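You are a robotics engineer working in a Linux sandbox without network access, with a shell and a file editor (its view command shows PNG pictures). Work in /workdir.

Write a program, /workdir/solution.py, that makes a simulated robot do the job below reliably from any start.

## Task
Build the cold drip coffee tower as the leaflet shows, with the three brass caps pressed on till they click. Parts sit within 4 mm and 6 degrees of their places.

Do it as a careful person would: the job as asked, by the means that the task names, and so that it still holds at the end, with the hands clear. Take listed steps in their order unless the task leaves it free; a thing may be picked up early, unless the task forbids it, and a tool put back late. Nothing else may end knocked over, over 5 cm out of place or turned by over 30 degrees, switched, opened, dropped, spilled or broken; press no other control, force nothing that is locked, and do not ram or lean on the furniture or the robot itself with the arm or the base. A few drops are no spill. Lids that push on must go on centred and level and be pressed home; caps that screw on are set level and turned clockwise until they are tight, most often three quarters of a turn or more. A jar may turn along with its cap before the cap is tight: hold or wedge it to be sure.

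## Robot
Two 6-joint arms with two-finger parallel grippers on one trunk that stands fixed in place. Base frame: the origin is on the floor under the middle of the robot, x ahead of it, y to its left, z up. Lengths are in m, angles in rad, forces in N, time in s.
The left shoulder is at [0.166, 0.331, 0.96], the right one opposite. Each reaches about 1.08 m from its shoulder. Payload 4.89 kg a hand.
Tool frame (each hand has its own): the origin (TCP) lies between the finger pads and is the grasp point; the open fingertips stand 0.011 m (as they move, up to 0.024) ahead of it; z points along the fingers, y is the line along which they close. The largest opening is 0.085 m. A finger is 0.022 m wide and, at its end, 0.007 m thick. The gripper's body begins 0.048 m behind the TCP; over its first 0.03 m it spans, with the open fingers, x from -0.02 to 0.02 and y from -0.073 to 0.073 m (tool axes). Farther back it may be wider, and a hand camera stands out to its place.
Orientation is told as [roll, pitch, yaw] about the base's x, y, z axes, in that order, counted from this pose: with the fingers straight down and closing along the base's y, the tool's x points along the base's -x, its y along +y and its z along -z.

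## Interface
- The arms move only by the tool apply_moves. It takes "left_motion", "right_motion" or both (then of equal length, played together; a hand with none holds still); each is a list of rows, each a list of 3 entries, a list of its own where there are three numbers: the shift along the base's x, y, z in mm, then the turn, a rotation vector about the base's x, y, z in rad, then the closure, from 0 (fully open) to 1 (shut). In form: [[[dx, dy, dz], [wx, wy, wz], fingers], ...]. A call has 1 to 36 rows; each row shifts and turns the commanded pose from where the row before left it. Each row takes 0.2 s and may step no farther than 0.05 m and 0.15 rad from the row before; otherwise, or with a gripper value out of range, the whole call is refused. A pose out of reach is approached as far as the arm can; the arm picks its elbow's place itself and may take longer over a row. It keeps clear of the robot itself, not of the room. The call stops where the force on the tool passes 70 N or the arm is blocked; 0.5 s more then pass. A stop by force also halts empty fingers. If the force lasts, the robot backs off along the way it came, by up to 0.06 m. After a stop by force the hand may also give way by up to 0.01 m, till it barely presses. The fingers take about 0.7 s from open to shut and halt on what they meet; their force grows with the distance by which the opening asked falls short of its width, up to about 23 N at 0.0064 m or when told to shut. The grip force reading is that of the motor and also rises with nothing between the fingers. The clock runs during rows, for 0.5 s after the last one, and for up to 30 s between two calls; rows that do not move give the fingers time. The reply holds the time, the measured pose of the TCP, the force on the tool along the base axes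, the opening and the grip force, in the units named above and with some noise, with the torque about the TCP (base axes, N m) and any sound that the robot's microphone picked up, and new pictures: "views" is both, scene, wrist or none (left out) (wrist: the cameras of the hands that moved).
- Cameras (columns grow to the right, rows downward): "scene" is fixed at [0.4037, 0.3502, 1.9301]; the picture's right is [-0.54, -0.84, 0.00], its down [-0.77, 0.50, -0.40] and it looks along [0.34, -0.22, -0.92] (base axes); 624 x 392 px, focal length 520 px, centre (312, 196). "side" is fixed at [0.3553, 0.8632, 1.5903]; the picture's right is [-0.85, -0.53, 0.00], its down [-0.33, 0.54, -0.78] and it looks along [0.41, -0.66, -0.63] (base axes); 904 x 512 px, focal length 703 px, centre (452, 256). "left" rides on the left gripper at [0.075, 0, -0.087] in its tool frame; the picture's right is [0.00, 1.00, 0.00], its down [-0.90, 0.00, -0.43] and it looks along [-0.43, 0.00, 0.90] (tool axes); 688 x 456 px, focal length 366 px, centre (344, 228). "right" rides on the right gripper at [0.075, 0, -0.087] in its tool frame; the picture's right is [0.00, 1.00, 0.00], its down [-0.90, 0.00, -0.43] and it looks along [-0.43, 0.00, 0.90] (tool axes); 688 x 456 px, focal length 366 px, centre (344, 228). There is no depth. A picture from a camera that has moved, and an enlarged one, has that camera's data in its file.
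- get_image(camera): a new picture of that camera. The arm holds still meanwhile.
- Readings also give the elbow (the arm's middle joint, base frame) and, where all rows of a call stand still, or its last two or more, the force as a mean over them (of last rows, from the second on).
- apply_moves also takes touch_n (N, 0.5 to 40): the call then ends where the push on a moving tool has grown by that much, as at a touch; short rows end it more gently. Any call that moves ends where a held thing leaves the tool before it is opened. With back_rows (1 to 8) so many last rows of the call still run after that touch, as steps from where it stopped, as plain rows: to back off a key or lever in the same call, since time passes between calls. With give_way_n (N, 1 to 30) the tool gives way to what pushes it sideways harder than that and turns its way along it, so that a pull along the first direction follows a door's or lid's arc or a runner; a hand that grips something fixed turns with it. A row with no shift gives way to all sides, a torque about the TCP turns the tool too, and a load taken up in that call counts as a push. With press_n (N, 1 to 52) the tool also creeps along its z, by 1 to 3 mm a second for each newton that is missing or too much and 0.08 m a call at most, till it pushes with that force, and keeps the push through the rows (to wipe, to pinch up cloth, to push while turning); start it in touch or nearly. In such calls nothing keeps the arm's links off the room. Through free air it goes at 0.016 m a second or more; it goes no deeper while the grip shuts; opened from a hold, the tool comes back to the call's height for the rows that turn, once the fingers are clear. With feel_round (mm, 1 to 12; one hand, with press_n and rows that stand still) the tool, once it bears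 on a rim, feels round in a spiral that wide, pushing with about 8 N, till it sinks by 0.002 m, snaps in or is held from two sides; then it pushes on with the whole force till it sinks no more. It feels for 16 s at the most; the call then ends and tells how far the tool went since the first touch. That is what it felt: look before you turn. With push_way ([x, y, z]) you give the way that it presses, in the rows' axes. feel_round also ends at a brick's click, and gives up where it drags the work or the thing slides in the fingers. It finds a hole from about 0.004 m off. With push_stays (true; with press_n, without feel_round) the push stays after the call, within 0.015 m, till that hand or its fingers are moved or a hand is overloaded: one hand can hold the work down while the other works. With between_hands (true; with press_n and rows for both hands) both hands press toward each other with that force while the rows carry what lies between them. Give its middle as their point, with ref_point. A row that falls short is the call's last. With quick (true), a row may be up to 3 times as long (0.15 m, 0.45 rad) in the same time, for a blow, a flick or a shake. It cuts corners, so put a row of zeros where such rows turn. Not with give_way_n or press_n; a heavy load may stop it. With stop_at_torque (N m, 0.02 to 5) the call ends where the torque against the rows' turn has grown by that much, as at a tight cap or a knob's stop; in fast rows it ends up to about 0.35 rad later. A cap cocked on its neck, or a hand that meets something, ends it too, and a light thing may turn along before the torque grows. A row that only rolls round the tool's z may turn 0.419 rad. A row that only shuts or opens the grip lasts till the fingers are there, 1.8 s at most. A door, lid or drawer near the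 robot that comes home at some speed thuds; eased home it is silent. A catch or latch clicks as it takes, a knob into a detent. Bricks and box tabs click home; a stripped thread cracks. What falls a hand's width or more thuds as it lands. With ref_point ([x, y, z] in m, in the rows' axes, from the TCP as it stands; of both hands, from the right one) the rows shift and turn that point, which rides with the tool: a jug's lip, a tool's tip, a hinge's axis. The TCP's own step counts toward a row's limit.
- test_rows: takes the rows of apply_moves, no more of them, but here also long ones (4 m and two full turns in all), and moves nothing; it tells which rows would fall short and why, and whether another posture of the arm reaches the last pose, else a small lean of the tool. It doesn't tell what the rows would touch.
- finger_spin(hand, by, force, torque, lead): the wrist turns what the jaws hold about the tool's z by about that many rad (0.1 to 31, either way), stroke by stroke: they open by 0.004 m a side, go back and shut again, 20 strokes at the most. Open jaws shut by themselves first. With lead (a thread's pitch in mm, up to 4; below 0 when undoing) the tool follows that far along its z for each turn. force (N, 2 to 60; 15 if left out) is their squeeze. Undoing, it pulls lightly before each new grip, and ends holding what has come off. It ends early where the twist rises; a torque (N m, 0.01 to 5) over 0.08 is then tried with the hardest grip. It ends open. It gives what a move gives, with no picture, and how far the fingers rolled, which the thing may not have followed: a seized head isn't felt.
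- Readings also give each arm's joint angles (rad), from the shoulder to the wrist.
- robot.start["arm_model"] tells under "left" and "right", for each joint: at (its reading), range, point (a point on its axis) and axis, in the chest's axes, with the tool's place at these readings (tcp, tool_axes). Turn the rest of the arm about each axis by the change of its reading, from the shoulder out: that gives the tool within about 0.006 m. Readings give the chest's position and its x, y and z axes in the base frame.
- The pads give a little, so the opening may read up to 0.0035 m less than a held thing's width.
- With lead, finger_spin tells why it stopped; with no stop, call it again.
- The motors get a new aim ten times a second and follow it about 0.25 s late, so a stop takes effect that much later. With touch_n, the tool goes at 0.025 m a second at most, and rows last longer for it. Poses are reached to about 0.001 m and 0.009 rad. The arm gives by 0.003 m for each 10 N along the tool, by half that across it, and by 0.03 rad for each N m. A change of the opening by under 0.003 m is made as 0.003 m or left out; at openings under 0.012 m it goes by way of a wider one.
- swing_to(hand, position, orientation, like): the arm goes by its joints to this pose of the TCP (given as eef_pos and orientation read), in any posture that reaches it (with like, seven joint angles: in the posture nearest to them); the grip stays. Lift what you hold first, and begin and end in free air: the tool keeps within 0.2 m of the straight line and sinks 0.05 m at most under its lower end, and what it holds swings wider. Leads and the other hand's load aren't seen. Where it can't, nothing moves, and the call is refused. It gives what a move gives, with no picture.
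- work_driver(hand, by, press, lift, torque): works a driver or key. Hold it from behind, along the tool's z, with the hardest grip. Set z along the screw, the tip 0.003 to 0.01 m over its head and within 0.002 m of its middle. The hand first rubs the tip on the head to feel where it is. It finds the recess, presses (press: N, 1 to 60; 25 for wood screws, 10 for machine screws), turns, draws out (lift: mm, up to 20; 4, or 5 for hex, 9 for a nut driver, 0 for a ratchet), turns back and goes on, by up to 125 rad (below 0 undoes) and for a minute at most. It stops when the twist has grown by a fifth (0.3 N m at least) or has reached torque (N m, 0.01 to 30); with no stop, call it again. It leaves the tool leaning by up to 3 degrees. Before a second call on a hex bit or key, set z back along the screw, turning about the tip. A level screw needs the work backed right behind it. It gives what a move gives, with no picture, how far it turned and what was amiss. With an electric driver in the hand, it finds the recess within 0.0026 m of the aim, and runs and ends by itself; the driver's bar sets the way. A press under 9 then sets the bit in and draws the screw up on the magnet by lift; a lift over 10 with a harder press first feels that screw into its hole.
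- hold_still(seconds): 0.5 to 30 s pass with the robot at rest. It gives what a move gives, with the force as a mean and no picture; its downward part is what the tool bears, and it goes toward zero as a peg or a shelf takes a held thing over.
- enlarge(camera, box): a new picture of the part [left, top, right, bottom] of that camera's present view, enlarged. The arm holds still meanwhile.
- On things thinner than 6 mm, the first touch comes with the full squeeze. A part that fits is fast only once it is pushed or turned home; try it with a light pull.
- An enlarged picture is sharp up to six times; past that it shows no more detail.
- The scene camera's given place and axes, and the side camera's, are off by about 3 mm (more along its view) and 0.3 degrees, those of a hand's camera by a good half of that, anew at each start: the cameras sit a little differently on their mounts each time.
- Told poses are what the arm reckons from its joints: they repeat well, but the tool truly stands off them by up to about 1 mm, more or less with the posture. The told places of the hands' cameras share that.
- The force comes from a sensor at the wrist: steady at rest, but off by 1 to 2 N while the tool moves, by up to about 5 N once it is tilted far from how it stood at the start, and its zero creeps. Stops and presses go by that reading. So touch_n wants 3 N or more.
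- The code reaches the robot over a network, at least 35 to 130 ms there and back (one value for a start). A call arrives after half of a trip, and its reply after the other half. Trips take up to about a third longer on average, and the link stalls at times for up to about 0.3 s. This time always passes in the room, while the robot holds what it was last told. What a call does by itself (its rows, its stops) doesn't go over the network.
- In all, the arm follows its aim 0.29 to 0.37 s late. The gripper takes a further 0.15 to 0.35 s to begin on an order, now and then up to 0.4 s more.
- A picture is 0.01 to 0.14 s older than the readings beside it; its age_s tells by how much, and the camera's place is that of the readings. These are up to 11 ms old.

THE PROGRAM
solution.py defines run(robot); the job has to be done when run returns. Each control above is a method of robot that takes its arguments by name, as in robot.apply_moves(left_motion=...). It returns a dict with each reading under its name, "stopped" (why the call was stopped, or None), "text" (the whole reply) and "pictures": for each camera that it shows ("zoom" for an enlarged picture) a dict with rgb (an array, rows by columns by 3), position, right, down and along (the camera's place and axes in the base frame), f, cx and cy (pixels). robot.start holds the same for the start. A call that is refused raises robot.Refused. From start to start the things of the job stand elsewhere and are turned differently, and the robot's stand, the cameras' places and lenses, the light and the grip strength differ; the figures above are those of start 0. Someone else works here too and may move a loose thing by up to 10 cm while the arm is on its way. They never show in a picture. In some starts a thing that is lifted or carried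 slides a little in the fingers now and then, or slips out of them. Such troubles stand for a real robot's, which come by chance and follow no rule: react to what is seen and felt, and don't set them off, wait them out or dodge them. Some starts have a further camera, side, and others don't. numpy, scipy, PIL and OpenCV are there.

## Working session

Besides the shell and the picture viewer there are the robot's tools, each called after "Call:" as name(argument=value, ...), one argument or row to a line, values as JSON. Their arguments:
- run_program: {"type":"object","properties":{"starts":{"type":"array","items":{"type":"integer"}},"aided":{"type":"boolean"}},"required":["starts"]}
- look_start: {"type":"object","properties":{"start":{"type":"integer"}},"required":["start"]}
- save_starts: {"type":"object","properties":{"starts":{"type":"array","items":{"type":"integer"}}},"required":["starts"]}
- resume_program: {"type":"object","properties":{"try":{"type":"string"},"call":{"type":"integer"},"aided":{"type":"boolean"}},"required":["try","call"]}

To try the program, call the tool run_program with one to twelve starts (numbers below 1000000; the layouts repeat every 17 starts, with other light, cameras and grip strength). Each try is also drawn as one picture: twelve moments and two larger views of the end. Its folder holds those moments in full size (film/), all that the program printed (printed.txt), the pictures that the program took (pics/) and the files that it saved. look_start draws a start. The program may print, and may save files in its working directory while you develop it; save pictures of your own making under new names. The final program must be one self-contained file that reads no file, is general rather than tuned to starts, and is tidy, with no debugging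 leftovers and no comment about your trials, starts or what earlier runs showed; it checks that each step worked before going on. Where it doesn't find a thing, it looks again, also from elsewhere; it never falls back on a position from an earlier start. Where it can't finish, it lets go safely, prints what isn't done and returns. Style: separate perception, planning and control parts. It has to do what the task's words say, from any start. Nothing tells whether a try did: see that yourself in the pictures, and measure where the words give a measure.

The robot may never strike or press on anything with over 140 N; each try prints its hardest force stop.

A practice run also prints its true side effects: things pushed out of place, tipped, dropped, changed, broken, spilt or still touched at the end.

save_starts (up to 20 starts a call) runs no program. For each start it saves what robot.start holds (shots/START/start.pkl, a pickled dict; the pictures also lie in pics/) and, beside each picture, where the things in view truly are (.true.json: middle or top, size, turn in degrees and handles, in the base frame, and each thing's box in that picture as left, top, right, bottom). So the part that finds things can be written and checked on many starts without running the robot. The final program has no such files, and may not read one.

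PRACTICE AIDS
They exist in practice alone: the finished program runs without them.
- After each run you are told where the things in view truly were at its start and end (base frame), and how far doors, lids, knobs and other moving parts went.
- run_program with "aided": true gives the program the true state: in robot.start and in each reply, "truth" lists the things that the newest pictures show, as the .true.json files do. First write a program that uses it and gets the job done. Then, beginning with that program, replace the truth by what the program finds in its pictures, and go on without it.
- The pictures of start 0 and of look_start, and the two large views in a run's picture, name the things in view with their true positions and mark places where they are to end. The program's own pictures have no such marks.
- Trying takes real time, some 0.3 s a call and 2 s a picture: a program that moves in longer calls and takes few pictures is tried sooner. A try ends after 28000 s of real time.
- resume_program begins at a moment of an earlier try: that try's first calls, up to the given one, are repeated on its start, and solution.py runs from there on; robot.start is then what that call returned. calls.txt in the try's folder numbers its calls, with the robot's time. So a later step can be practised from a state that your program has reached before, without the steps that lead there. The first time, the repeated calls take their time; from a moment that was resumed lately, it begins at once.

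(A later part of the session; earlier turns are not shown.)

```bash
cd /workdir; cat src/e_finding.py
```

```text
def table_grey(views, height):
    """The tint of the bare table in the views of one camera."""
    places, samples = grid(np.arange(0.62, 1.1, 0.015), np.arange(-0.45, 0.55, 0.015), [height]), []
    for view in views:
        samples.append(view.at(view.tints(), places[view.sees(places, [])]))
    samples = np.vstack(samples)
    warmth = samples[:, 1] + samples[:, 2]
    grey = np.median(samples[warmth < np.median(warmth)], 0)
    for _ in range(3):
        grey = np.median(samples[norm((samples - grey) / [0.4, 0.06, 0.06]) < 1], 0)
    return grey


@cache
def colour_samples(kind, lean=0):
    """For each colour of a thing at rest on a level at the origin, points that have this colour."""
    samples = {}
    for solid in SHAPES[kind].solids:
        if solid.colour:
            samples.setdefault(solid.colour, []).append(solid.samples(rest_pose(kind, lean)))
    return {colour: np.vstack(points) for colour, points in samples.items()}


def body_points(thing):
    """For each colour of a thing, points in the room that have this colour."""
    pose = thing.pose @ inverse(rest_pose(thing.kind))
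    return {colour: carry(pose, points) for colour, points in colour_samples(thing.kind).items()}


def all_points(things):
    return np.vstack([points for thing in things for points in body_points(thing).values()])


def colour_match(thing, views, others):
    """How well the views show a thing's colours where it is thought to be."""
    matches = []
    for colour, points in body_points(thing).items():
        shares = np.concatenate([view.at(view.share(colour), points[view.sees(points, others)]) for view in views])
        matches.append((shares.sum() + 0.5) / (len(shares) + 1))
    return np.prod(matches) ** (1 / len(matches))


class Evidence:
    """What some views show over the table, level by level, apart from the things already known."""

    CORNER, CELL, CELLS, RIM = np.array([0.59, -0.69]), 3 * MM, (190, 460), 100

    def __init__(self, views, known):
        self.views, self.masks, self.levels = views, [view.uncovered(known) for view in views], {}

    def level(self, colour, height):
        """Maps of how many views show the colour at this height, and of how many see there at all."""
        key = colour, round(height / MM)
        if key not in self.levels:
            size, total = np.add(self.CELLS, 2 * self.RIM), 0
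            corner = np.r_[self.CORNER - self.RIM * self.CELL, height]
            for view, mask in zip(self.views, self.masks):
                lens = np.array([[view.focal, 0, view.centre[0] - 0.5], [0, view.focal, view.centre[1] - 0.5], Z])
                warp = lens @ view.camera[:3, :3].T @ np.c_[Y * self.CELL, X * self.CELL, corner - view.eye]
                image = np.dstack([view.share(colour) * mask, mask]).astype(np.float32)
                ahead = np.add.outer(warp[2, 1] * np.arange(size[0]), warp[2, 0] * np.arange(size[1])) > -warp[2, 2]
                total = total + ahead[..., None] * cv2.warpPerspective(
                    image, warp, tuple(size[::-1]), flags=cv2.INTER_LINEAR | cv2.WARP_INVERSE_MAP)
            self.levels[key] = total
        return self.levels[key]

    def share(self, colour, points, stride=1, prior=0.0):
        """The colour's share among the points, with their origin at each cell in turn."""
        total = 0
        for x, y, z in points:
            row, column = self.RIM + round(x / self.CELL), self.RIM + round(y / self.CELL)
            total = total + self.level(colour, z)[row:row + self.CELLS[0]:stride, column:column + self.CELLS[1]:stride]
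        doubt = 0.3 * len(points)
        return (total[..., 0] + prior * doubt) / (total[..., 1] + doubt)

    def distinct(self, kind, pose, floor, stride):
        """How clearly a thing so posed would stand out: a board from its plane, others from the floor."""
        solid = SHAPES[kind].solids[0]
        if isinstance(solid, Block):
            return 1 - self.share(solid.colour, carry(pose, solid.border(9 * MM)), stride, prior=0.5)
        hull, ways = carry(pose, SHAPES[kind].hull), circle(1, 0, 16)
        around = hull[np.argmax(ways @ hull.T, 1)] + 12 * MM * ways
        around[:, 2] = hull[:, 2].min()
        return self.share(floor, around, stride, prior=0.5)

    def candidates(self, kind, lean, height, floor, count, square=False):
        """The likeliest poses of a thing that rests at this lean on a level."""
        samples, radius = colour_samples(kind, lean), SHAPES[kind].radius
        stride = 2 if radius > 0.07 and (lean % 180 or kind in YAW_PERIODS) else 1
        period = 0 if square else YAW_PERIODS.get(kind, 2 * np.pi if lean % 180 else 0)
        yaws = np.linspace(0, period, int(period * radius / (4 * MM * stride)) + 1, endpoint=False)
        best, best_yaw = 0, 0
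        for yaw in yaws:
            pose = upright(Z * height, yaw)
            inside = np.prod([self.share(colour, carry(pose, points), stride) for colour, points in samples.items()], 0)
            distinct = self.distinct(kind, pose @ rest_pose(kind, lean), floor, stride)
            scores = inside ** (1 / len(samples)) * (0.15 + 0.85 * distinct)
            best, best_yaw = np.maximum(best, scores), np.where(scores > best, yaw, best_yaw)
        peaks = np.argwhere((best == ndimage.maximum_filter(best, 7)) & (best > max(0.5 * best.max(), 0.12)))
        peaks = sorted(map(tuple, peaks), key=lambda peak: -best[peak])[:count]
        return [upright(np.r_[self.CORNER + np.multiply(peak, stride * self.CELL), height], best_yaw[peak])
                @ rest_pose(kind, lean) for peak in peaks]


def closest_views(thing, views, others, count):
    """The views that show the thing largest and most whole."""
    points = all_points([thing])
    merits = [view.sees(points, others).mean() / view.pixel_size(thing.middle) for view in views]
    return [views[k] for k in np.argsort(merits)[::-1][:count] if merits[k] > 0.6 * max(merits)]


@dataclass
class Sighting:
    """A thing as some views show it: how well its edges, its colours and its silhouette agree with them."""
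    thing: Thing
    support: float
    colour: float
    overlap: float
    ambiguous: bool

    @property
    def merit(self):
        """From 1 up, the thing is surely there."""
        sure = {"cap": 0.35, "globe": 0.2, "glass rack": 0.36, "chamber": 0.38, "leaflet": 0.27}
        return self.support * np.sqrt(self.colour) / sure.get(self.thing.kind, 0.42)

    @property
    def rank(self):
        """Tells the best of several sightings of one kind."""
        return self.merit * self.overlap ** 3


def resting(thing, across):
    """How a thing at rest may be off: so far across (mm), and a little in height and lean unless it lies squarely."""
    square = thing.kind in FIXTURES or lean_of(thing.pose) < 1 * DEG
    loose = not square and not is_lying_cap(thing)
    swing = min(across * MM / thing.shape.radius / DEG, 10) if not square or thing.kind in YAW_PERIODS else 0
    return Freedom.level(thing.middle, across, 0.2 * across * loose, swing, 0.4 * across * loose)


def is_lying_cap(thing):
    return thing.kind == "cap" and abs(lean_of(thing.pose) - np.pi / 2) < 1 * DEG


class Patch:
    """The part of a view about a round thing, with each pixel's share of the thing's colours."""

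    SIZE = 128

    def __init__(self, view, thing, others, reach):
        self.view, self.scale = view, view.pixel_size(thing.middle) * self.SIZE / 2.3 / (thing.shape.radius + reach)
        self.corner = view.project(thing.middle)[0] - self.SIZE / 2 / self.scale
        share = np.max([view.share(solid.colour) for solid in thing.shape.solids], 0)
        warp = np.c_[np.eye(2) * self.scale, (0.5 - self.corner) * self.scale - 0.5]
        self.share, self.shown = (cv2.warpAffine(image.astype(np.float32), warp, (self.SIZE,) * 2)
                                  for image in (share, view.uncovered(others, thing.bottom)))

    def pixels(self, points):
        return (self.view.project(points)[0] - self.corner) * self.scale

    def silhouette(self, thing):
        mask = np.zeros_like(self.share)
        for solid in thing.shape.solids:
            rings = np.round(8 * self.pixels(carry(thing.pose, solid.hull)) - 4).astype(np.int32).reshape(-1, 16, 2)
            for pair in zip(rings, np.roll(rings, 1, 0)):
                cv2.fillConvexPoly(mask, cv2.convexHull(np.vstack(pair)), 1, shift=3)
        return mask

    def gains(self, thing, shifts):
        """For each shift, how much of its colours the thing's silhouette covers, less how much else."""
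        gains = cv2.filter2D((self.share - 0.4) * self.shown, -1, self.silhouette(thing), borderType=cv2.BORDER_CONSTANT)
        return ndimage.map_coordinates(gains, self.pixels(thing.middle + shifts).T[::-1], order=1)

    def areas(self, thing):
        """The area that the silhouette shares with the colours about it, and the area of both, its rim left out."""
        inside = self.silhouette(thing)
        depth = ndimage.distance_transform_edt(inside) - ndimage.distance_transform_edt(1 - inside)
        core, around = self.shown * (depth > 1.2 + 0.8 * self.scale), self.shown * (depth < 0) * (depth > -7)
        return np.sum(core * self.share), np.sum(core + around * self.share)


def overlap(thing, patches):
    return np.divide(*np.sum([patch.areas(thing) for patch in patches] + [(1, 1)], 0))


def spun(thing, yaw, shift=(0, 0, 0)):
    """The motion that turns a thing about the upright through its middle, and shifts it."""
    return twisted(np.eye(4), np.r_[shift, Z * yaw], thing.middle)


def likely_turns(thing, patches, reach):
    """The motions that best lay a tipped thing on its colours: the best of all, and the best one end for end."""
    yaws, shifts = np.arange(0, 360, 6) * DEG, grid(*[steps(reach, 1 * MM)] * 2, [0])
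    gains = np.array([sum(patch.gains(thing.moved(spun(thing, yaw)), shifts) for patch in patches) for yaw in yaws])
    best = gains.max(1)
    other = np.where(np.cos(yaws - yaws[best.argmax()]) < -0.7, best, -np.inf)
    return [spun(thing, yaws[k], shifts[gains[k].argmax()]) for k in (best.argmax(), other.argmax())]


def fit_lying_cap(thing, views, others, patches):
    """The fits, with their scores, of a lying cap either way round."""
    for start in likely_turns(thing, patches, 12 * MM) + [np.eye(4)]:
        fit = EdgeFitter([thing], views, others).fit(resting(thing.moved(start), 1), 3, 0.8 * MM, start)
        yield fit, fit.support * fit.seen ** 0.7 * overlap(thing.moved(fit.motion), patches) ** 3


def fit_square(thing, views, others):
    """The fits, with their scores, of the base or a plate in each quarter turn, as its pins or holes tell them."""
    whole, marks = EdgeFitter([thing], views, others), Thing(f"{thing.kind} marks", thing.pose)
    rough = whole.fit(resting(thing, 3.5), 3, 1.5 * MM).motion
    for quarter in range(4):
        start = rough @ thing.pose @ turn(Z * quarter * np.pi / 2) @ inverse(thing.pose)
        fit = EdgeFitter([marks], views, others).fit(Freedom.level(carry(rough, thing.middle), 1.2, 0, 2.2), 3, 1.5 * MM, start)
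        score = (fit.support * fit.seen + 3 * (quarter == 0)) / (fit.seen + 20)
        yield whole.fit(resting(thing.moved(fit.motion), 0.8), 3, 1.0 * MM, fit.motion), score


def confirm(thing, views, others):
    """Fits a thing near a guessed pose, also in the other turns that look much alike, and rates the result."""
    close = closest_views(thing, views, others, 3)
    patches = [Patch(view, thing, others, 12 * MM) for view in close if thing.kind not in YAW_PERIODS]
    if patches and is_lying_cap(thing):
        scored = fit_lying_cap(thing, close, others, patches)
    elif thing.kind in ("base", "plate"):
        scored = fit_square(thing, close, others)
    else:
        slack, period = 2.5 if thing.kind == "leaflet" else 1, YAW_PERIODS.get(thing.kind, 2 * np.pi)
        fitter, freedom = EdgeFitter([thing], close, others), resting(thing, 3.5 * slack)
        fits = [fitter.fit(freedom, 3, 1.5 * slack * MM, spun(thing, yaw)) for yaw in np.arange(0, 6.2, period)]
        scored = [(max(fits, key=lambda each: each.support), 1)]
    (fit, score), *rivals = sorted(scored, key=lambda each: -each[1])
    thing = thing.moved(fit.motion)
    colour = colour_match(thing, close or views, others)
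    ambiguous = any(1.4 * each > score and norm(turn_between(fit.motion, rival.motion)) > 30 * DEG
                    for rival, each in rivals)
    return Sighting(thing, fit.support * min(fit.seen / 15, 1), colour, overlap(thing, patches), ambiguous)


def collides(thing, others):
    points = all_points([thing])
    twins = any(other.kind == thing.kind and norm(other.middle - thing.middle) < 18 * MM for other in others)
    return twins or np.mean(distance_to(others, points, 1 * MM) < -1 * MM) > 0.15


class Finder:
    """Looks through the views taken so far for the things that the world lacks."""

    # How the things lie ready that don't stand on the table: the lean, the height and the colour of what is under them.
    USUAL_REST = {"plate": (0, STAND_HEIGHT * MM, "grey"), "long post": (0, 10 * MM, "white"),
                  "short post": (0, 10 * MM, "white"), "cap": (90, 0, "grey"), "leaflet": (-62, 0, "grey")}

    def __init__(self, world, close_views, far_views, checked=()):
        self.world, self.close_views, self.views = world, close_views, close_views + far_views
        self.checked = checked

    def was_checked(self, thing):
        return any(norm(thing.middle - place) < 15 * MM for place in self.checked)

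    def guesses(self, kind, count):
        """Batches of poses to try for a kind of thing, the more usual ones first."""
        evidence = Evidence(self.views, self.world.things)
        if kind in RACK_SLOTS:
            yield self.world.free_slots(kind)
        lean, height, floor = self.USUAL_REST.get(kind, (0, 0, "grey"))
        if kind in FIXTURES:
            yield evidence.candidates(kind, lean, TABLE_HEIGHT, floor, count + 2, square=True)
        yield evidence.candidates(kind, lean, TABLE_HEIGHT + height, floor, 2 * count + 1)

    def find(self, kind):
        """Adds the sure sightings of a kind to the world, and returns the doubtful ones, best first."""
        doubtful = []
        for batch in self.guesses(kind, self.world.missing()[kind]):
            sightings = [confirm(Thing(kind, pose), self.close_views, self.world.things) for pose in batch]
            for sighting in sorted(sightings, key=lambda each: -each.rank):
                if sighting.merit > 0.62 and not collides(sighting.thing, self.world.things):
                    if sighting.merit < 1 or (sighting.ambiguous and not self.was_checked(sighting.thing)):
                        doubtful.append(sighting)
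                        continue
                    self.world.add(sighting.thing)
                    if kind not in self.world.missing():
                        return []
        return sorted(doubtful, key=lambda each: -each.merit)


def fit_illusion(thing, view, others):
    """How much nearer or farther the view shows a thing whose place is known, as a fit along the line of sight."""
    ray = unit(thing.middle - view.eye)
    twists = np.r_[[np.r_[ray * 2.5 * MM, 0, 0, 0]], Freedom.level(thing.middle, 0.2, 0).twists]
    fit = EdgeFitter([thing], [view], others).fit(Freedom(twists, thing.middle), 1, 0.8 * MM)
    return Fit(frame(ray * (ray @ fit.motion[:3, 3])), fit.support, fit.seen)


def slides(thing, tool, opening):
    """The motions by which a held thing may have slid down and swung round, and still be what parts the pads."""
    pivot, closing, lengthwise = carry(tool, Z * 10 * MM), tool[:3, 1], thing.pose[:3, 2]
    if abs(lengthwise @ closing) > 0.7:
        lengthwise = tool[:3, 2]
    length = 20 * MM if thing.kind == "plate" else max(thing.shape.high[2], 20 * MM)
    for along, across, swing in grid(steps(length, 11 * MM), steps(11 * MM, 11 * MM), steps(90, 15) * DEG):
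        shift = along * lengthwise + across * np.cross(closing, lengthwise)
        motion = twisted(np.eye(4), np.r_[0, 0, 0, closing * swing], pivot) @ frame(shift)
        moved = thing.moved(motion)
        if moved.middle[2] < thing.middle[2] + 8 * MM and abs(pad_gap(moved, tool, opening) + 1 * MM) < 2 * MM:
            yield motion


def fit_in_hand(thing, tool, opening, view, others, usual_support):
    """Fits a held thing; tells too whether it has slid or turned between the pads."""
    def freedom(slide, swing):
        twists = Freedom.about(tool, (slide, 0.3, slide), (0.3, swing, 0.3)).twists
        return Freedom(twists[[0, 2, 4, 1, 3, 5]], carry(tool, Z * 10 * MM))

    fitter, wide = EdgeFitter([thing], [view], others, rise=0), freedom(3.2, 3.5)
    kept = fitter.fit(freedom(0.7, 0.7), 3, 0.8 * MM)
    if kept.support > 0.85 * usual_support:
        return kept, False
    trials = fitter.trials(wide, 3, 2.5 * MM)
    starts = sorted(slides(thing, tool, opening), key=lambda start: -fitter.search(start, wide, trials, 2.5 * MM)[0])
    fits = [fitter.fit(wide, 3, 1.5 * MM, start) for start in [np.eye(4)] + starts[:12]]
    slid = fitter.fit(freedom(1.5, 1.5), 3, 0.8 * MM, max(fits, key=partial(weight_of, kept)).motion)
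    return (slid, True) if weight_of(kept, slid) > kept.support + 0.1 else (kept, False)


def weight_of(rival, fit):
    """A fit's support, lessened where it rests on far fewer edges than its rival's."""
    return fit.support * min(fit.seen / (0.6 * rival.seen + 5), 1)


def fit_bearers(step, built, view, things):
    """Fits the tower about a step's place as a whole, then each part that is to bear the next one.

    Gives the whole's fit and the bearers as this view shows them.
    """
    seat = step.target(built)[:3, 3]
    near = [part for part in built.values() if part.position[2] + part.shape.high[2] > seat[2] - 40 * MM]
    others = [thing for thing in things if thing not in near]
    whole = EdgeFitter(near, [view], others).fit(Freedom.level(seat, 1.6, 0, 0.2))
    motion = whole.motion if whole.support > 0.3 else np.eye(4)
    shown = {part: part.moved(motion) for part in near}
    bearers = {}
    for name in step.bearers:
        part = shown[built[name]]
        around = others + [each for each in shown.values() if each is not part]
        own = EdgeFitter([part], [view], around).fit(Freedom.level(seat, 0.5, 0))
        bearers[name] = part.moved(own.motion) if own.support > 0.35 else part
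    return whole, bearers
```

```bash
cd /workdir; cat src/b_shapes.py | sed -n 150,375p; cat dev/dbg.py; cat dev/drop.py
```

```text
                near = np.all((points > solid.corners[0] - within) & (points < solid.corners[1] + within), 1)
                distance[near] = np.minimum(distance[near], solid.distance(points[near]))
        return distance

    def outline(self, eye):
        """Points, tangents, outward directions and weights of the edges that a camera at the eye may see."""
        edges = [(points + solid.at, tangents, unit(points * [1, 1, 0]), np.full(len(points), solid.trust))
                 for solid in self.solids if solid.trust for points, tangents in solid.edges(eye)]
        return [np.concatenate(column) for column in zip(*edges)]


def pin(length, chamfer, at):
    return Lathe("brass", [(0, 0), (5, 0), (5, length - chamfer), (5 - chamfer, length), (0, length)], at)


def post(colour, length):
    body = [(0, 17), (6, 17), (6, 0), (11.5, 0), (11.5, 20), (10.3, 23), (11.5, 26), (11.5, length - 26),
            (10.3, length - 23), (11.5, length - 20), (11.5, length), (0, length)]
    return Shape(Lathe(colour, body), pin(27, 2, (0, 0, length)))


def band(colour, inner, outer, low, high, at=(0, 0, 0)):
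    return Lathe(colour, [(inner, low), (outer, low), (outer, high), (inner, high)], at)


def glass(profile):
    return Lathe("glass", profile, trust=0.35)


PINS = [(-70, -66), (70, -66), (0, 73)]
RACK_SLOTS = {"globe": (0, 115, 32), "chamber": (0, 15, 21), "funnel": (0, -70, 48), "needle": (0, -135, 5)}
POST_SLOTS = [(x, y, 10) for x in (-60, 0, 60) for y in (-30, 30)]
STAND_HEIGHT = 25

SHAPES = {
    "base": Shape(Block("walnut", (196, 196, 20), trust=0.25), band("brass", 38, 42, 20, 24),
                  *[pin(15, 1.5, (x, y, 20)) for x, y in PINS]),
    "plate": Shape(Block("walnut", (180, 180, 12), holes=[(0, 0, 28.7)] + [(x, y, 6) for x, y in PINS])),
    "long post": post("walnut", 135),
    "short post": post("beech", 105),
    "carafe": Shape(glass([(0, 0), (34, 0), (36, 2), (36, 36), (26.3, 64), (26.3, 82), (23.7, 82),
                           (23.7, 64), (33.4, 36), (33.4, 3), (0, 3)]), band("black", 26, 27, 66, 77)),
    "funnel": Shape(Lathe("steel", [(3, 0), (5, 0), (6, 8), (22.5, 20), (22.5, 26), (28, 26), (28, 40), (24, 40),
                                    (24, 28), (20, 27), (20, 21), (3, 9)])),
    "chamber": Shape(glass([(2.5, 0), (4.5, 0), (6, 9), (27.5, 21), (27.5, 80), (25, 80), (25, 22), (2.5, 10)]),
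                     band("brass", 27.5, 34, 45, 50)),
    "sieve": Shape(Lathe("black", [(0, 0), (22, 0), (23.6, 5), (23.6, 50), (28, 50), (28, 62), (22, 62), (22, 4),
                                   (0, 4)])),
    "spreader": Shape(Lathe("white", [(0, 0), (18.5, 0), (20.3, 2), (20.3, 7), (27, 7), (27, 10), (7, 10), (8, 23),
                                      (6, 25), (0, 25)])),
    "cap": Shape(Lathe("brass", [(0, 17), (6.2, 17), (6.2, 0), (11, 0), (11, 3), (10.2, 4.2), (11, 6), (11, 18),
                                 (8.8, 23.5), (3.5, 27.5), (0, 28)])),
    "globe": Shape(glass([(3, 0), (5, 0), (6, 9), (27, 21), (27, 40), (42.5, 57), (46, 75), (41, 93), (26.8, 109),
                          (26.8, 122), (24.5, 122), (24.5, 108), (39, 92), (44, 75), (40.5, 58), (25, 41),
                          (25, 22), (3, 10)]), band("brass", 27, 34, 34, 39)),
    "stopper": Shape(Lathe("beech", [(4, 0), (21.5, 0), (23.6, 2.5), (23.6, 7), (29, 7), (29, 18), (28, 19),
                                     (5.8, 19), (4, 16)])),
    "needle": Shape(Lathe("brass", [(0, 0), (1.5, 0), (3, 5), (3, 100), (10, 100), (10, 114), (8, 116), (0, 116)])),
    "glass rack": Shape(Block("white", (90, 330, 10), (0, 0, 56),
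                              holes=[(0, 115, 28.5), (0, 15, 28.5), (0, -70, 20), (0, -135, 4)]),
                        Block(None, (90, 10, 56), (0, -160, 0), trust=0.3),
                        Block(None, (90, 10, 56), (0, 160, 0), trust=0.3),
                        band(None, 4, 10, 66, 105, (0, -135, 0))),
    "post rack": Shape(Block("white", (170, 110, 10)), *[Lathe(None, [(0, 0), (5, 0), (5, 15), (0, 15)], slot, 0)
                                                         for slot in POST_SLOTS]),
    "stand": Shape(*[Block("white", (210, 12, STAND_HEIGHT), (0, y, 0)) for y in (-45, 45)]),
    "leaflet": Shape(Block("white", (297, 420, 4))),
}
# What tells the square boards' quarter turns apart.
SHAPES["base marks"] = Shape(*SHAPES["base"].solids[2:])
SHAPES["plate marks"] = Shape(*[Lathe(None, [(0, 11.8), (6, 12), (0, 12)], (x, y, 0)) for x, y in PINS])

# For the things that aren't round: the turn about the upright after which they look much the same.
YAW_PERIODS = {"base": np.pi / 2, "plate": np.pi / 2, "glass rack": np.pi, "post rack": np.pi, "stand": np.pi,
               "leaflet": 2 * np.pi}


@cache
def rest_pose(kind, lean=0):
    """The pose of a thing that rests on a level at this lean (degrees), with its middle over the origin."""
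    pose, shape = turn(Y * lean * DEG), SHAPES[kind]
    return shifted(pose, -carry(pose, shape.hull)[:, 2].min() * Z - carry(pose, shape.middle) * [1, 1, 0])


# The leans (degrees) at which things come to rest on a level after a fall, the likeliest first.
REST_LEANS = {"long post": (90, 0), "short post": (90, 0), "carafe": (102, 90, 0, 180), "funnel": (48, 180, 0),
              "chamber": (75, 102, 60, 180, 0), "sieve": (85, 0, 180), "spreader": (0, 145, 180), "cap": (90, 0),
              "globe": (68, 80, 110, 180, 0), "stopper": (0, 180, 90), "needle": (86, 0), "plate": (0,), "base": (0,)}


@dataclass(eq=False)
class Thing:
    kind: str
    pose: np.ndarray
    placed: bool = False

    @property
    def shape(self):
        return SHAPES[self.kind]

    @property
    def position(self):
        return self.pose[:3, 3]

    @property
    def middle(self):
        return carry(self.pose, self.shape.middle)

    @property
    def bottom(self):
        return carry(self.pose, self.shape.hull)[:, 2].min()

    def moved(self, motion):
        return Thing(self.kind, motion @ self.pose)


def distance_to(things, points, within, opaque=False):
    """The signed distance of each point from the nearest thing, cut off at `within`."""
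    distance, (x, y, z) = np.full(len(points), float(within)), points.T.copy()
    for thing in things:
        box = carry(thing.pose, thing.shape.box)
        low, high = box.min(0) - within, box.max(0) + within
        near = np.flatnonzero((z < high[2]) & (y > low[1]) & (y < high[1]) & (x > low[0]) & (x < high[0]))
        if len(near):
            local = (points[near] - thing.position) @ thing.pose[:3, :3]
            distance[near] = np.minimum(distance[near], thing.shape.distance(local, within, opaque))
    return distance


TABLE_HEIGHT, TABLE_EDGE = 0.74, 0.6


def let_down(thing, others, most):
    """The thing after a straight fall of at most so far, till it bears on the table or on one of the others."""
    falls = np.arange(0, most, 0.5 * MM)
    points = (carry(thing.pose, thing.shape.skin) - np.outer(falls, Z)[:, None]).reshape(-1, 3)
    room = np.minimum(distance_to(others, points, 2 * MM), points[:, 2] - TABLE_HEIGHT).reshape(len(falls), -1).min(1)
    return thing.moved(frame(-Z * falls[np.cumprod(room > min(room[0], 0) - 0.3 * MM).sum() - 1]))


# What is to be found, in the order in which one thing's pixels are best told from the next one's.
KIT = {"base": 1, "plate": 2, "leaflet": 1, "glass rack": 1, "short post": 3, "long post": 3, "globe": 1,
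       "funnel": 1, "needle": 1, "sieve": 1, "chamber": 1, "carafe": 1, "stopper": 1, "spreader": 1, "cap": 3}
FIXTURES = ("leaflet", "glass rack", "post rack", "stand")


class World:
    """The things on the table as far as they are known, and the lost ones as they would lie after a straight fall."""

    def __init__(self, things=()):
        self.things, self.lost = list(things), []

    def all(self, kind, placed=None):
        return [thing for thing in self.things if thing.kind == kind and placed in (None, thing.placed)]

    def without(self, *things):
        return [thing for thing in self.things if thing not in things]

    def missing(self):
        return {kind: count - len(self.all(kind)) for kind, count in KIT.items() if len(self.all(kind)) < count}

    def lose(self, thing):
        self.things.remove(thing)
        self.lost.append(let_down(thing, self.things, 0.4))

    def free_slots(self, kind):
        """The empty places in racks and on stands that are made for this kind of thing."""
        if kind == "plate":
            slots = [stand.pose @ frame(Z * STAND_HEIGHT * MM) for stand in self.all("stand")]
        elif kind.endswith("post"):
            slots = [rack.pose @ frame(np.array(slot) * MM) for rack in self.all("post rack") for slot in POST_SLOTS]
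        elif kind in RACK_SLOTS:
            slots = [rack.pose @ frame(np.array(RACK_SLOTS[kind]) * MM) for rack in self.all("glass rack")]
        else:
            slots = []
        taken = [thing.position for thing in self.things if thing.kind not in FIXTURES]
        return [slot for slot in slots if all(norm(position - slot[:3, 3]) > 20 * MM for position in taken)]

    def add(self, thing):
        """Adds a thing, and the stand or rack that it shows the place of."""
        self.things.append(thing)
        on_stand = abs(thing.position[2] - TABLE_HEIGHT - STAND_HEIGHT * MM) < 5 * MM
        if thing.kind == "plate" and on_stand and len(self.all("stand")) < KIT["plate"]:
            self.things.append(Thing("stand", upright(np.r_[thing.position[:2], TABLE_HEIGHT], yaw_of(thing.pose) + np.pi / 2)))
        posts = self.all("long post") + self.all("short post")
        if len(posts) == len(POST_SLOTS) and not self.all("post rack"):
            places = np.array([post.position[:2] for post in posts])
            lengthwise = np.linalg.svd(places - places.mean(0))[2][0]
            self.things.append(Thing("post rack", upright(np.r_[places.mean(0), TABLE_HEIGHT], np.arctan2(*lengthwise[::-1]))))


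@dataclass(frozen=True)
class Step:
    """A step of the leaflet: a kind of part, what bears it, its foot's place on that (mm) and how deep it goes in."""
    name: str
    kind: str
    bearers: tuple
    seat: tuple
    depth: float

    def target(self, built):
        """The part's pose in the tower, from the parts built in so far."""
        feet = np.array([carry(built[name].pose, np.array(self.seat) * MM) for name in self.bearers])
        if len(feet) == 1:
            return upright(feet[0])
        holes = np.array(PINS) * MM @ [1, 1j]
        yaw = np.angle(np.vdot(holes - holes.mean(), feet[:, :2] @ [1, 1j]))
        return upright(feet.mean(0), yaw) @ frame((-holes.mean().real, -holes.mean().imag, 0))


def leaflet_steps(base):
    """The leaflet's steps in their order; of three like parts the farthest goes first."""
    corners = sorted(range(3), key=lambda k: -carry(base.pose, np.r_[PINS[k], 0] * MM)[0])
    return [Step("carafe", "carafe", ("base",), (0, 0, 20), 4),
            Step("funnel", "funnel", ("carafe",), (0, 0, 56), 26),
            *[Step(f"long post {k}", "long post", ("base",), (*PINS[k], 20), 15) for k in corners],
            Step("lower plate", "plate", tuple(f"long post {k}" for k in range(3)), (0, 0, 135), 27),
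            Step("chamber", "chamber", ("lower plate",), (0, 0, -33), 45),
            Step("sieve", "sieve", ("chamber",), (0, 0, 30), 50),
            Step("spreader", "spreader", ("sieve",), (0, 0, 55), 7),
            *[Step(f"short post {k}", "short post", (f"long post {k}",), (0, 0, 147), 15) for k in corners],
            Step("upper plate", "plate", tuple(f"short post {k}" for k in range(3)), (0, 0, 105), 27),
            *[Step(f"cap {k}", "cap", (f"short post {k}",), (0, 0, 117), 15) for k in corners],
            Step("globe", "globe", ("upper plate",), (0, 0, -22), 34),
            Step("stopper", "stopper", ("globe",), (0, 0, 115), 7),
            Step("needle", "needle", ("stopper",), (0, 0, -81), 100)]
# ---- development wrapper (never part of the final file)
import time, pickle, traceback, os, re
_L=open('log.txt','w'); _S=dict(n=0,truth=None,t=0,job=None,recs=[],t0=time.time(),c0=time.process_time())
np.set_printoptions(precision=1,suppress=True,linewidth=200)
def log(*a): print(*a,file=_L,flush=True)
_NAMES={'tower base':'base','tower plate':'plate','drip funnel':'funnel','coffee chamber':'chamber','filter sieve':'sieve','drip spreader':'spreader','water globe':'globe','globe stopper':'stopper'}
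def _wrap(cls,name,before=None,after=None):
    f=getattr(cls,name) if cls else globals()[name]
    def g(*a,**k):
        if before: before(*a,**k)
        r=f(*a,**k)
        if after: after(r,*a,**k)
        return r
    setattr(cls,name,g) if cls else globals().__setitem__(name,g)
def _call(r,self,control,**k):
    _S['n']+=1; _S['t']=r.get('t',_S['t'])
    for c,pic in r.get('pictures',{}).items(): _S['truth']=r.get('truth'); _S[c]=_S.get(c,0)+1; pic['name']='%s%d'%(c,_S[c])
    if control in('get_image','enlarge','test_rows'): return
    h='left' if 'left_motion' in k else 'right'
    extra={a:b for a,b in r.items() if not re.match('left|right|chest|t$|text|pictures|stopped|truth',a)}
    if r['stopped'] or extra or 'press_n' in k: log('    #%d t=%.0f'%(_S['n'],_S['t']),{a:b for a,b in k.items() if 'motion' not in a},'|',(r['stopped'] or '').split(';')[0].replace('the force on the tool changed by as much as was asked','touch'),extra,'F',r.get(h+'_force'),'z %.1f'%(r[h+'_eef_pos'][2]/MM))
_wrap(Body,'call',after=_call)
def _true(th):
    T=_S['truth']; T=T['things'] if isinstance(T,dict) else T or []
    c=[t for t in T if _NAMES.get(t['name'],t['name'])==th.kind]
    if not c: return ''
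    t=min(c,key=lambda t:norm(np.array(t['centre'])-th.middle)); 
    return 'err %s tilt %s'%((th.middle-t['centre'])/MM,t['tilt'])
def _show(tag,r,parts,v,others,pivot):
    p=parts[-1]; q=p.moved(r.motion)
    log('     ',tag,v.picture.get('name'),p.kind,len(parts),'d',(carry(r.motion,pivot)-pivot)/MM,'w%.1f'%(norm(turn_between(np.eye(4),r.motion))/DEG),'sup %.2f n %d'%(r.support,r.seen),'lean %.1f'%(lean_of(q.pose)/DEG),_true(q))
    _S['recs'].append(dict(tag=tag,name=v.picture.get('name'),camera=v.camera,blockers=v.blockers,grey=v.grey,parts=[(t.kind,t.pose) for t in parts],others=[(t.kind,t.pose) for t in others],motion=r.motion,truth=_S['truth']))
import sys
def _fit(r,self,freedom,*a,**k):
    who=sys._getframe(2).f_code.co_name
    if who in('grasp','verify','fit_bearers','fit_illusion'): _show(who,r,self.parts,self.views[0],self.others,freedom.pivot)
_wrap(EdgeFitter,'fit',after=_fit)
_wrap(None,'fit_in_hand',after=lambda r,th,tool,o,v,others,usual: _show('SLID' if r[1] else 'hand',r[0],[th],v,others,th.position))
def _conf(r,th,views,others,*a):
    if sys._getframe(2).f_code.co_name=='pick': _show('pre c%.2f'%r.colour,Fit(r.thing.pose@inverse(th.pose),r.support),[th],views[0],others,th.middle)
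    elif _S['job'].built: log('      sight',th.kind,r.thing.middle/MM,'lean %.0f yaw %.0f sup %.2f col %.2f ov %.2f'%(lean_of(r.thing.pose)/DEG,np.arctan2(*r.thing.pose[1::-1,2])/DEG,r.support,r.colour,r.overlap),_true(r.thing))
_wrap(None,'confirm',after=_conf)
def _tilt(g):
    z=g.hold[:3,2]; x=g.hold[:3,0]; return 'E' if abs(g.hold[2,1])>.9 else round(np.degrees(np.arctan2(-x[2],-z[2])))
def _desc(p): return '+'.join(f'{x.arm.hand[0]}{"F"*x.arm.flipped}{_tilt(x.grip)}/h{x.grip.hold[2,3]/MM:.0f}/{x.cost:.1f}' for x in p) or 'FAIL'
_wrap(None,'plan_transfers',after=lambda r,th,*a,**k: log('  plan',th.kind,th.middle/MM,_desc(r)))
def _step(self,step):
    log('STEP',step.name,'#%d t=%.0f real=%.0f cpu=%.0f'%(_S['n'],_S['t'],time.time()-_S['t0'],time.process_time()-_S['c0']))
    pickle.dump(dict(things=[(t.kind,t.pose,t.placed) for t in self.world.things],built={k:self.world.things.index(v) for k,v in self.built.items() if v in self.world.things},mounts=self.body.mounts,greys=self.body.greys,closures=self.body.closures),open('state%03d.pkl'%_S['n'],'wb'))
    pickle.dump(_S['recs'],open('recs.pkl','wb'))
_wrap(Job,'fit_part',before=_step)
_wrap(Handler,'lower',after=lambda r,self,*a,**k: log('    lowered to %.1f'%(r/MM),'lateral',(self.body.tool(self.load.arm.hand)-a[0])[:2,3]/MM))
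_wrap(Pilot,'look_at',after=lambda r,self,p,*a,**k: log('  look',p.mean(0)/MM,len(p),r and (r.picture['name'],r.eye/MM),self.world.missing()))
_wrap(Body,'set_fingers',after=lambda r,self,h,o: o==0 and log('    shut #%d'%_S['n'],self.opening(h)/MM,self.reading[h+'_grasp_force']))
_wrap(Trouble,'__init__',before=lambda self,*a: log('  !! #%d'%_S['n'],*a))
_wrap(Job,'__init__',after=lambda r,self,robot: _S.update(job=self))
def _vrec(v): return dict(name=v.picture.get('name'),camera=v.camera,blockers=v.blockers,grey=v.grey)
def _truths(kinds):
    T=_S['truth']; T=T['things'] if isinstance(T,dict) else T or []
    return [t for t in T if _NAMES.get(t['name'],t['name']) in kinds]
_recover=Scout.recover
def _recover2(self,lost):
    w=self.world; n=_S['n']; rec=_S['rec']=dict(things=[(t.kind,t.pose) for t in w.things],lost={lost.kind:[lost.pose]},far=[],views=[],truth=[],missing={lost.kind:1})
    before=list(w.things); c0=time.process_time()
    try: _recover(self,lost)
    finally:
        rec['found']=[(t.kind,t.pose) for t in w.things if t not in before]; pickle.dump(rec,open('search%03d.pkl'%n,'wb'))
        loose={(tuple(t['centre']),t['tilt']) for t in rec['truth'] if all(norm(b.middle-t['centre'])>12*MM for b in before if b.kind==lost.kind)}
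        log('  SEARCH',n,lost.kind,'from',lost.middle/MM,'looks',len(rec['views']),'cpu %.0f'%(time.process_time()-c0),'found',[(Thing(k,p).middle/MM,round(lean_of(p)/DEG)) for k,p in rec['found']],'truth',list(loose)[:3])
Scout.recover=_recover2
def _added(r,self,view):
    _S['rec']['views'].append(_vrec(view)); _S['rec']['truth']+=_truths([self.kind])
    for g in self.guesses[:1]:
        e=np.hstack([c.rate(self.kind,g[None,:3],self.axes(g[None]),1,128) for c in self.clues])
        log('      best',g[:3]/MM,'lean %.0f'%(norm(g[3:5])/DEG),' '.join('%.0f(%.0f)'%(100*a,10*b) for a,b in e.T if b>.2))
_wrap(Hunt,'add',after=_added)
def _noway0(r,th,others):
    if not r:
        j=_S['job']; st=j.steps_left()[0]
        pickle.dump(dict(kind=th.kind,pose=th.pose,others=[(t.kind,t.pose) for t in others],target=st.target(j.built),depth=st.depth*MM),open('noway%03d.pkl'%_S['n'],'wb'))
    else: log('  righting',_desc([r]),'lean %.0f'%(lean_of(r.target)/DEG))
_wrap(None,'plan_righting',after=_noway0)
RESUME=None
def _resume(self):
    j=_S['job']; s=pickle.load(open(RESUME,'rb')); self.world.things[:]=[Thing(*t) for t in s['things']]
    j.built.update({k:self.world.things[i] for k,i in s['built'].items()}); self.body.mounts,self.body.greys,self.body.closures=s['mounts'],s['greys'],s['closures']
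_run=run
def run(robot):
    if RESUME: Scout.survey=_resume
    try: _run(robot)
    except Exception: traceback.print_exc(limit=-4); traceback.print_exc(file=_L)
    log('END #%d t=%.0f real=%.0f cpu=%.0f'%(_S['n'],_S['t'],time.time()-_S['t0'],time.process_time()-_S['c0']))
    pickle.dump(_S['recs'],open('recs.pkl','wb'))
    print('built',len(_S['job'].built)-1,'t=%.0f'%_S['t'])
# ---- practice harness: lets parts fall on purpose (never part of the final file)
_D=dict(rng=None,done=set(),step=None)
_P={'long post':.25,'short post':.25,'plate':.12,'cap':.4}
_DEP={'carafe':['funnel'],'chamber':['sieve','spreader'],'sieve':['spreader'],'globe':['stopper','needle'],'stopper':['needle']}
_travel=Body.travel
def _drop_travel(self,arm,corners,pace):
    j=_S['job']; st=_D['step']; load=j.handler.load
    if _D['rng'] is None: _D['rng']=np.random.default_rng(int(abs(np.asarray(self.robot.start['pictures']['scene']['position']).sum())*1e4))
    rng=_D['rng']
    if not load or load.arm.hand!=arm.hand or st is None or st.name in _D['done'] or load.thing.kind!=st.kind: return _travel(self,arm,corners,pace)
    _D['done'].add(st.name)
    if rng.random()>_P.get(st.kind,.65): return _travel(self,arm,corners,pace)
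    path=sum([swept(arm,a,b,pace) for a,b in zip(corners,corners[1:])],[])
    k=min(int(rng.integers(3,10) if rng.random()<.5 else rng.integers(3,max(len(path),4))),len(path)); h=arm.hand
    self.go({h:path[:k]})
    p=self.tool(h)@inverse(load.hold); log('  DROP',st.name,'row',k,len(path),carry(p,load.thing.shape.middle)/MM,'lean %.0f'%(lean_of(p)/DEG))
    self.set_fingers(h,min(load.grip.width+14*MM,FULL_OPENING)); self.stand(h,2); self.set_fingers(h,0); self.slipped=True
    raise Trouble('harness drop')
Body.travel=_drop_travel
_wrap(Job,'fit_part',before=lambda self,step:_D.update(step=step))
def _noway(r,th,others):
    if not r:
        st=_D['step']; j=_S['job']; 
        th.placed=True; raise Hopeless('no way')
_wrap(None,'plan_righting',after=_noway)
Job.MOST_ATTEMPTS=9; Scout.MOST_LOOKS=18
def _harness(robot):
    job=Job(robot); job.clear_done=False; skipped=[]
    left=Job.steps_left; Job.steps_left=lambda self:[s for s in left(self) if s.name not in skipped]
    while True:
        try: job.build(); break
        except Hopeless as r:
            st=job.steps_left()[0] if job.steps_left() else None
            log('  GIVEUP',st and st.name,r); print('GIVEUP',st and st.name,r)
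            if not st or 'post' in st.kind or st.kind=='plate' or len(skipped)>8: break
            for k,c in job.world.missing().items():
                KIT[k]-=c
            job.world.lost.clear(); skipped+=[st.name]+_DEP.get(st.name,[])
            if any(not job.world.all(s.kind,False) for s in job.steps_left()): break
    job.finish()
_run=_harness
```

```bash
cd /workdir; cat src/d_perception.py
```

```text
# ============================================================================
# Perception
# ============================================================================

# The limits of each colour in (brightness, red over green, green over blue), against the table's grey.
COLOURS = {
    "grey": [(-0.7, 0.25), (-0.06, 0.06), (-0.06, 0.06)],
    "white": [(0.17, 2), (-0.03, 0.09), (-0.05, 0.09)],
    "black": [(-4, -0.55), (-0.12, 0.08), (-0.15, 0.08)],
    "steel": [(-1.6, -0.1), (-0.1, 0.07), (-0.15, 0.07)],
    "glass": [(-0.8, 0.6), (-0.25, -0.045), (-0.1, 0.1)],
    "walnut": [(-1.7, 0.1), (0.16, 0.5), (0.0, 0.29)],
    "beech": [(-0.9, 0.5), (0.1, 0.25), (0.2, 0.44)],
    "brass": [(-1.6, 1), (0.02, 0.45), (0.4, 2)],
}
COLOUR_BLUR = (0.1, 0.03, 0.05)


def in_sight(eye, points, things):
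    """Which points have nothing opaque between them and the eye."""
    marks, rays = np.r_[1:8, 8:60:2.5, 60:300:5] * MM, eye - points
    probes = points[:, None] + unit(rays)[:, None] * np.minimum(marks, norm(rays)[:, None])[..., None]
    inside = distance_to(things, probes.reshape(-1, 3), 1 * MM, opaque=True) < -0.3 * MM
    return ~inside.reshape(-1, len(marks)).any(1)


class View:
    """A picture and the camera that took it."""

    def __init__(self, picture, camera, blockers=np.zeros((0, 4)), grey=None):
        self.picture, self.rgb = picture, np.asarray(picture["rgb"])
        self.focal, self.centre = picture["f"], np.array([picture["cx"], picture["cy"]])
        self.size = np.array(self.rgb.shape[1::-1])
        self.camera, self.eye, self.blockers, self.grey = camera, camera[:3, 3], blockers, grey
        self.gradients, self.shares = {}, {}

    def taken_from(self, camera, blockers):
        """The same picture, with the camera and the robot thought to be elsewhere."""
        return View(self.picture, camera, blockers, self.grey)

    def tints(self):
        red, green, blue = cv2.split(np.log(cv2.GaussianBlur(self.rgb.astype(np.float32), (0, 0), 0.7) + 8))
        return np.dstack([(red + green + blue) / 3, red - green, green - blue])

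    def share(self, colour):
        """For each pixel, how well it fits the colour, from 0 to 1."""
        if colour not in self.shares:
            tints, (low, high) = self.tints() - np.float32(self.grey), np.float32(COLOURS[colour]).T
            depth = np.minimum(tints - low, high - tints) / np.float32(COLOUR_BLUR)
            self.shares[colour] = np.clip(0.5 + depth.min(2), 0, 1).astype(np.float16)
        return self.shares[colour]

    def at(self, image, points):
        columns, rows = self.project(points)[0].astype(int).T
        return image[rows, columns].astype(float)

    def robot_mask(self):
        mask = np.zeros(self.rgb.shape[:2], np.uint8)
        for pixel, depth, radius in zip(*self.project(self.blockers[:, :3]), self.blockers[:, 3]):
            if depth > radius + 15 * MM:
                cv2.circle(mask, tuple(map(int, pixel)), int(self.focal * (1.15 * radius + 1.5 * MM) / depth), 1, -1)
        return mask

    def mask(self, things, colour=None, floor=0.0):
        """The pixels of the things' solids that have this colour, if one is named, and rise over the floor's height."""
        mask = np.zeros(self.rgb.shape[:2], np.uint8)
        for thing in things:
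            for solid in thing.shape.solids:
                corners = carry(thing.pose, solid.hull)
                pixels, depth = self.project(corners)
                if colour in (None, solid.colour) and depth.min() > 20 * MM and corners[:, 2].max() > floor + 2 * MM:
                    hull = cv2.convexHull(pixels.astype(np.int32))
                    cv2.fillConvexPoly(mask, hull, 1)
                    cv2.polylines(mask, [hull], True, 1, 4)
        return mask

    def uncovered(self, things, floor=0.0):
        return 1 - (self.robot_mask() | self.mask(things, floor=floor))

    def project(self, points):
        """Pixels (from the picture's corner) and depths of points."""
        local = (points - self.eye) @ self.camera[:3, :3]
        depth = np.maximum(local[..., 2], 1e-3)
        return self.centre + self.focal * local[..., :2] / depth[..., None], depth

    def pixel_size(self, point):
        return self.project(point)[1] / self.focal

    def frames(self, pixels, border=3):
        return np.all((pixels > border) & (pixels < self.size - border), -1)

    def pixel_motion(self, points, motions):
        """How the pixels of points move with their motions (points by motions by 3)."""
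        pixels, depth = self.project(points)
        local = motions @ self.camera[:3, :3]
        sideways = local[..., :2] - ((pixels - self.centre) / self.focal)[:, None] * local[..., 2:]
        return sideways * (self.focal / depth)[:, None, None]

    def behind_robot(self, points):
        rays, centres = points - self.eye, self.blockers[:, :3] - self.eye
        along = unit(rays) @ centres.T
        hit = np.sum(centres ** 2, 1) - along ** 2 < (self.blockers[:, 3] + 1.5 * MM) ** 2
        return np.any(hit & (along > 0) & (along < norm(rays)[:, None]), 1)

    def sees(self, points, things):
        """Which points lie in the picture with nothing opaque before them."""
        seen = self.frames(self.project(points)[0]) & ~self.behind_robot(points)
        seen[seen] = in_sight(self.eye, points[seen], things)
        return seen

    def tensor(self, shrink):
        """The products of the gradients, summed over brightness and colour, in the picture shrunk by this factor."""
        if shrink not in self.gradients:
            image = cv2.resize(self.rgb.astype(np.float32), None, fx=1 / shrink, fy=1 / shrink,
                               interpolation=cv2.INTER_AREA)
            image = np.log(cv2.GaussianBlur(image, (0, 0), 0.8) + 30)
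            grey = image.mean(2, keepdims=True)
            image = np.concatenate([grey, 1.2 * cv2.GaussianBlur(image - grey, (0, 0), 0.6)], 2)
            dx, dy = (cv2.Scharr(image, -1, *order, scale=1 / 32) for order in ((1, 0), (0, 1)))
            self.gradients[shrink] = np.dstack([(dx * dx).sum(2), (dx * dy).sum(2), (dy * dy).sum(2)])
        return self.gradients[shrink]

    def contrast(self, pixels, normals, detail):
        """Squared contrast across and along edges through the pixels, at a scale of `detail` pixels."""
        shrink = 2 ** max(int(np.log2(max(detail, 1))), 0)
        where = (pixels / shrink - 0.5).astype(np.float32)
        xx, xy, yy = np.moveaxis(cv2.remap(self.tensor(shrink), where, None, cv2.INTER_LINEAR), -1, 0)
        nx, ny = normals[:, :1], normals[:, 1:]
        across = xx * nx * nx + 2 * xy * nx * ny + yy * ny * ny
        return across, xx + yy - across


FAINT_EDGE = 0.022


@dataclass
class Freedom:
    """How a pose may be wrong: twists of one standard deviation about a pivot."""
    twists: np.ndarray
    pivot: np.ndarray

    @classmethod
    def about(cls, pose, shifts, turns=(0, 0, 0)):
        """Shifts (mm) along and turns (degrees) about the axes of a pose."""
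        axes, none = pose[:3, :3].T, np.zeros((3, 3))
        twists = np.block([[axes * np.c_[shifts] * MM, none], [none, axes * np.c_[turns] * DEG]])
        return cls(twists[norm(twists) > 0], pose[:3, 3].copy())

    @classmethod
    def level(cls, pivot, across, up, swing=0.0, lean=0.0):
        """Shifts across and up (mm), a swing about the upright and a lean (degrees)."""
        sizes = np.r_[across * MM, across * MM, up * MM, lean * DEG, lean * DEG, swing * DEG]
        twists = np.diag(sizes)[[0, 1, 5, 2, 3, 4]]
        return cls(twists[norm(twists) > 0], np.array(pivot))

    def motions(self, points):
        return self.twists[:, :3] + np.cross(self.twists[:, 3:], (points - self.pivot)[:, None])

    def apply(self, pose, amounts):
        return twisted(pose, amounts @ self.twists, self.pivot)


@dataclass
class Fit:
    """A motion that brings some things onto their picture, and the share of their edges that bear it out."""
    motion: np.ndarray
    support: float = 0.0
    seen: float = 0.0


class EdgeFitter:
    """Finds the common motion that lays some things' edges on the edges in some views.

    Without being moved, the things may seem wider by about `swell`, and higher by about `rise`.
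    """

    def __init__(self, parts, views, others=(), swell=0.3 * MM, rise=0.4 * MM):
        self.parts, self.views, self.others, self.swell, self.rise = parts, views, list(others), swell, rise

    def edges(self, motion):
        """For each view, the edge points that it sees after the motion, with their directions and weights."""
        moved, result = [part.moved(motion) for part in self.parts], []
        for view in self.views:
            outlines = []
            for part, there in zip(self.parts, moved):
                points, tangents, outward, weights = part.shape.outline(carry(inverse(there.pose), view.eye))
                directions = np.stack([tangents, outward], 1) @ there.pose[:3, :3].T
                outlines.append((carry(part.pose, points), directions, weights))
            points, directions, weights = (np.concatenate(column) for column in zip(*outlines))
            seen = view.sees(carry(motion, points), self.others + moved)
            if seen.sum() >= 8:
                result.append((view, points[seen], directions[seen], weights[seen]))
        return result

    @staticmethod
    def in_picture(view, points, directions):
        along = unit(view.pixel_motion(points, directions[:, :1])[:, 0])
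        return *view.project(points), along[:, ::-1] * [1, -1]

    def search(self, start, freedom, amounts, detail):
        """The best score of the edges at any row of amounts, and that row."""
        scores, total = np.zeros(len(amounts)), 1e-9
        for view, points, directions, weights in self.edges(start):
            points = carry(start, points)
            pixels, depth, normals = self.in_picture(view, points, directions)
            moved = pixels[:, None] + amounts @ view.pixel_motion(points, freedom.motions(points))
            across, along = view.contrast(moved, normals, detail * view.focal / np.median(depth))
            scores += weights @ (np.maximum(across - 3 * along, 0) / (across + along + (2 * FAINT_EDGE) ** 2))
            total += weights.sum()
        best = np.argmax(scores / total - 0.004 * np.sum(amounts ** 2, 1))
        return scores[best] / (total + 20), amounts[best]

    def measure(self, view, points, directions, reach):
        """The offsets (m) from model edges to the picture's nearest edges, and how clear those are."""
        pixels, depth, normals = self.in_picture(view, points, directions)
        scale = view.focal / np.median(depth)
        detail = max(reach * scale / 4, 1.0)
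        spread = max(reach * scale, 2.0)
        offsets = np.linspace(-1.5, 1.5, 19) * spread
        across, along = view.contrast(pixels[:, None] + normals[:, None] * offsets[:, None], normals, detail)
        strength = np.sqrt(np.maximum(across, 0))
        clear = np.maximum(across - 2 * along, 0) / (across + along + FAINT_EDGE ** 2)
        peak = (strength[:, 1:-1] >= strength[:, :-2]) & (strength[:, 1:-1] > strength[:, 2:])
        merit = peak * (clear * strength ** 0.25)[:, 1:-1] * np.exp(-(offsets[1:-1] / spread) ** 2)
        rows, best = np.arange(len(points)), merit.argmax(1) + 1
        before, top, after = (strength[rows, best + k] for k in (-1, 0, 1))
        fine = np.clip(0.5 * (after - before) / np.maximum(2 * top - before - after, 1e-9), -1, 1)
        offset = (offsets[best] + fine * (offsets[1] - offsets[0])) * depth / view.focal
        return normals * (depth / view.focal)[:, None], offset, clear[rows, best] * peak.any(1), spread / scale

    def refine(self, start, freedom, amounts, reaches):
        fit, amounts = Fit(freedom.apply(start, amounts)), np.r_[amounts, 0, 0]
        for reach in reaches:
            edges = self.edges(fit.motion)
            for _ in range(3):
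                matrix, pull, found, total = np.eye(len(amounts)), -amounts, 0.0, 0.0
                for view, points, directions, weights in edges:
                    points = carry(fit.motion, points)
                    seeming = np.stack([self.swell * directions[:, 1], self.rise * Z + 0 * points], 1)
                    normals, offset, clear, spread = self.measure(view, points + amounts[-2:] @ seeming, directions, reach)
                    motions = np.concatenate([freedom.motions(points), seeming], 1)
                    slopes = np.einsum("nkj,nj->nk", view.pixel_motion(points, motions), normals)
                    near = 1 / (1 + (2.5 * offset / spread) ** 2)
                    noise = np.hypot(0.15 * MM, spread / 4) ** 2 * max(len(points) / 12, 1)
                    weighted = slopes.T * (weights * clear * near / noise)
                    matrix, pull = matrix + weighted @ slopes, pull + weighted @ offset
                    found += weights @ (np.minimum(clear / 0.4, 1) * (np.abs(offset) < 0.6 * spread))
                    total += weights.sum()
                amounts = amounts + np.linalg.solve(matrix, pull)
                fit = Fit(freedom.apply(start, amounts[:-2]), found / max(total, 1), total)
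        return fit

    def trials(self, freedom, searched, step):
        """Rows of amounts along the first few twists, in steps of this size."""
        lever = np.r_[1, 1, 1, [0.7 * max(part.shape.radius for part in self.parts)] * 3]
        return grid(*[steps(2.5, min(step / size, 2.5)) if k < searched else [0.0]
                      for k, size in enumerate(norm(freedom.twists * lever))])

    def fit(self, freedom, searched=2, step=1.0 * MM, start=np.eye(4)):
        """Searches along the first few twists, then refines all of them."""
        _, amounts = self.search(start, freedom, self.trials(freedom, searched, step), step)
        return self.refine(start, freedom, amounts, [1.5 * step, 0.9 * MM, 0.5 * MM])


class PadEdges:
    """The straight edges of the open finger pads, as the hand's camera sees them."""

    LINES = [((11.5, 43.7, -25), (11.5, 43.7, 5)), ((11.5, 48.8, -25), (11.5, 48.8, 5)),
             ((-10.5, 42.6, -20), (-10.5, 42.6, 5)), ((-5.5, 42.6, 11), (6.5, 42.6, 11)),
             ((11.5, 44, 7.2), (11.5, 48.4, 7.2)), ((11.5, 44, -26.4), (11.5, 48.4, -26.4))]
    at, colour, trust = np.zeros(3), "glass", 1.0
    hull = corners = np.array([[-11, -50, -27], [11, 50, 11]]) * MM

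    def edges(self, eye):
        for (start, end), side in itertools.product(self.LINES, (1, -1)):
            start, end = (np.array(point) * [1, side, 1] * MM for point in (start, end))
            for share in (0, 1 / 3, 2 / 3):
                yield line_edge(start + share * (end - start), start + (share + 1 / 3) * (end - start))


SHAPES["pads"] = Shape(PadEdges())


def calibrate_mount(views):
    """Where a hand's camera truly sits in the tool frame, from its views of the open fingers."""
    views = [View(view.picture, CAMERA_MOUNT) for view in views]
    freedom = Freedom.about(CAMERA_MOUNT, (2, 2, 2.5), (0.15, 0.15, 0.15))
    fit = EdgeFitter([Thing("pads", np.eye(4))], views, swell=0, rise=0).fit(freedom, searched=3, step=0.6 * MM)
    return inverse(fit.motion) @ CAMERA_MOUNT if fit.support > 0.4 else CAMERA_MOUNT
```

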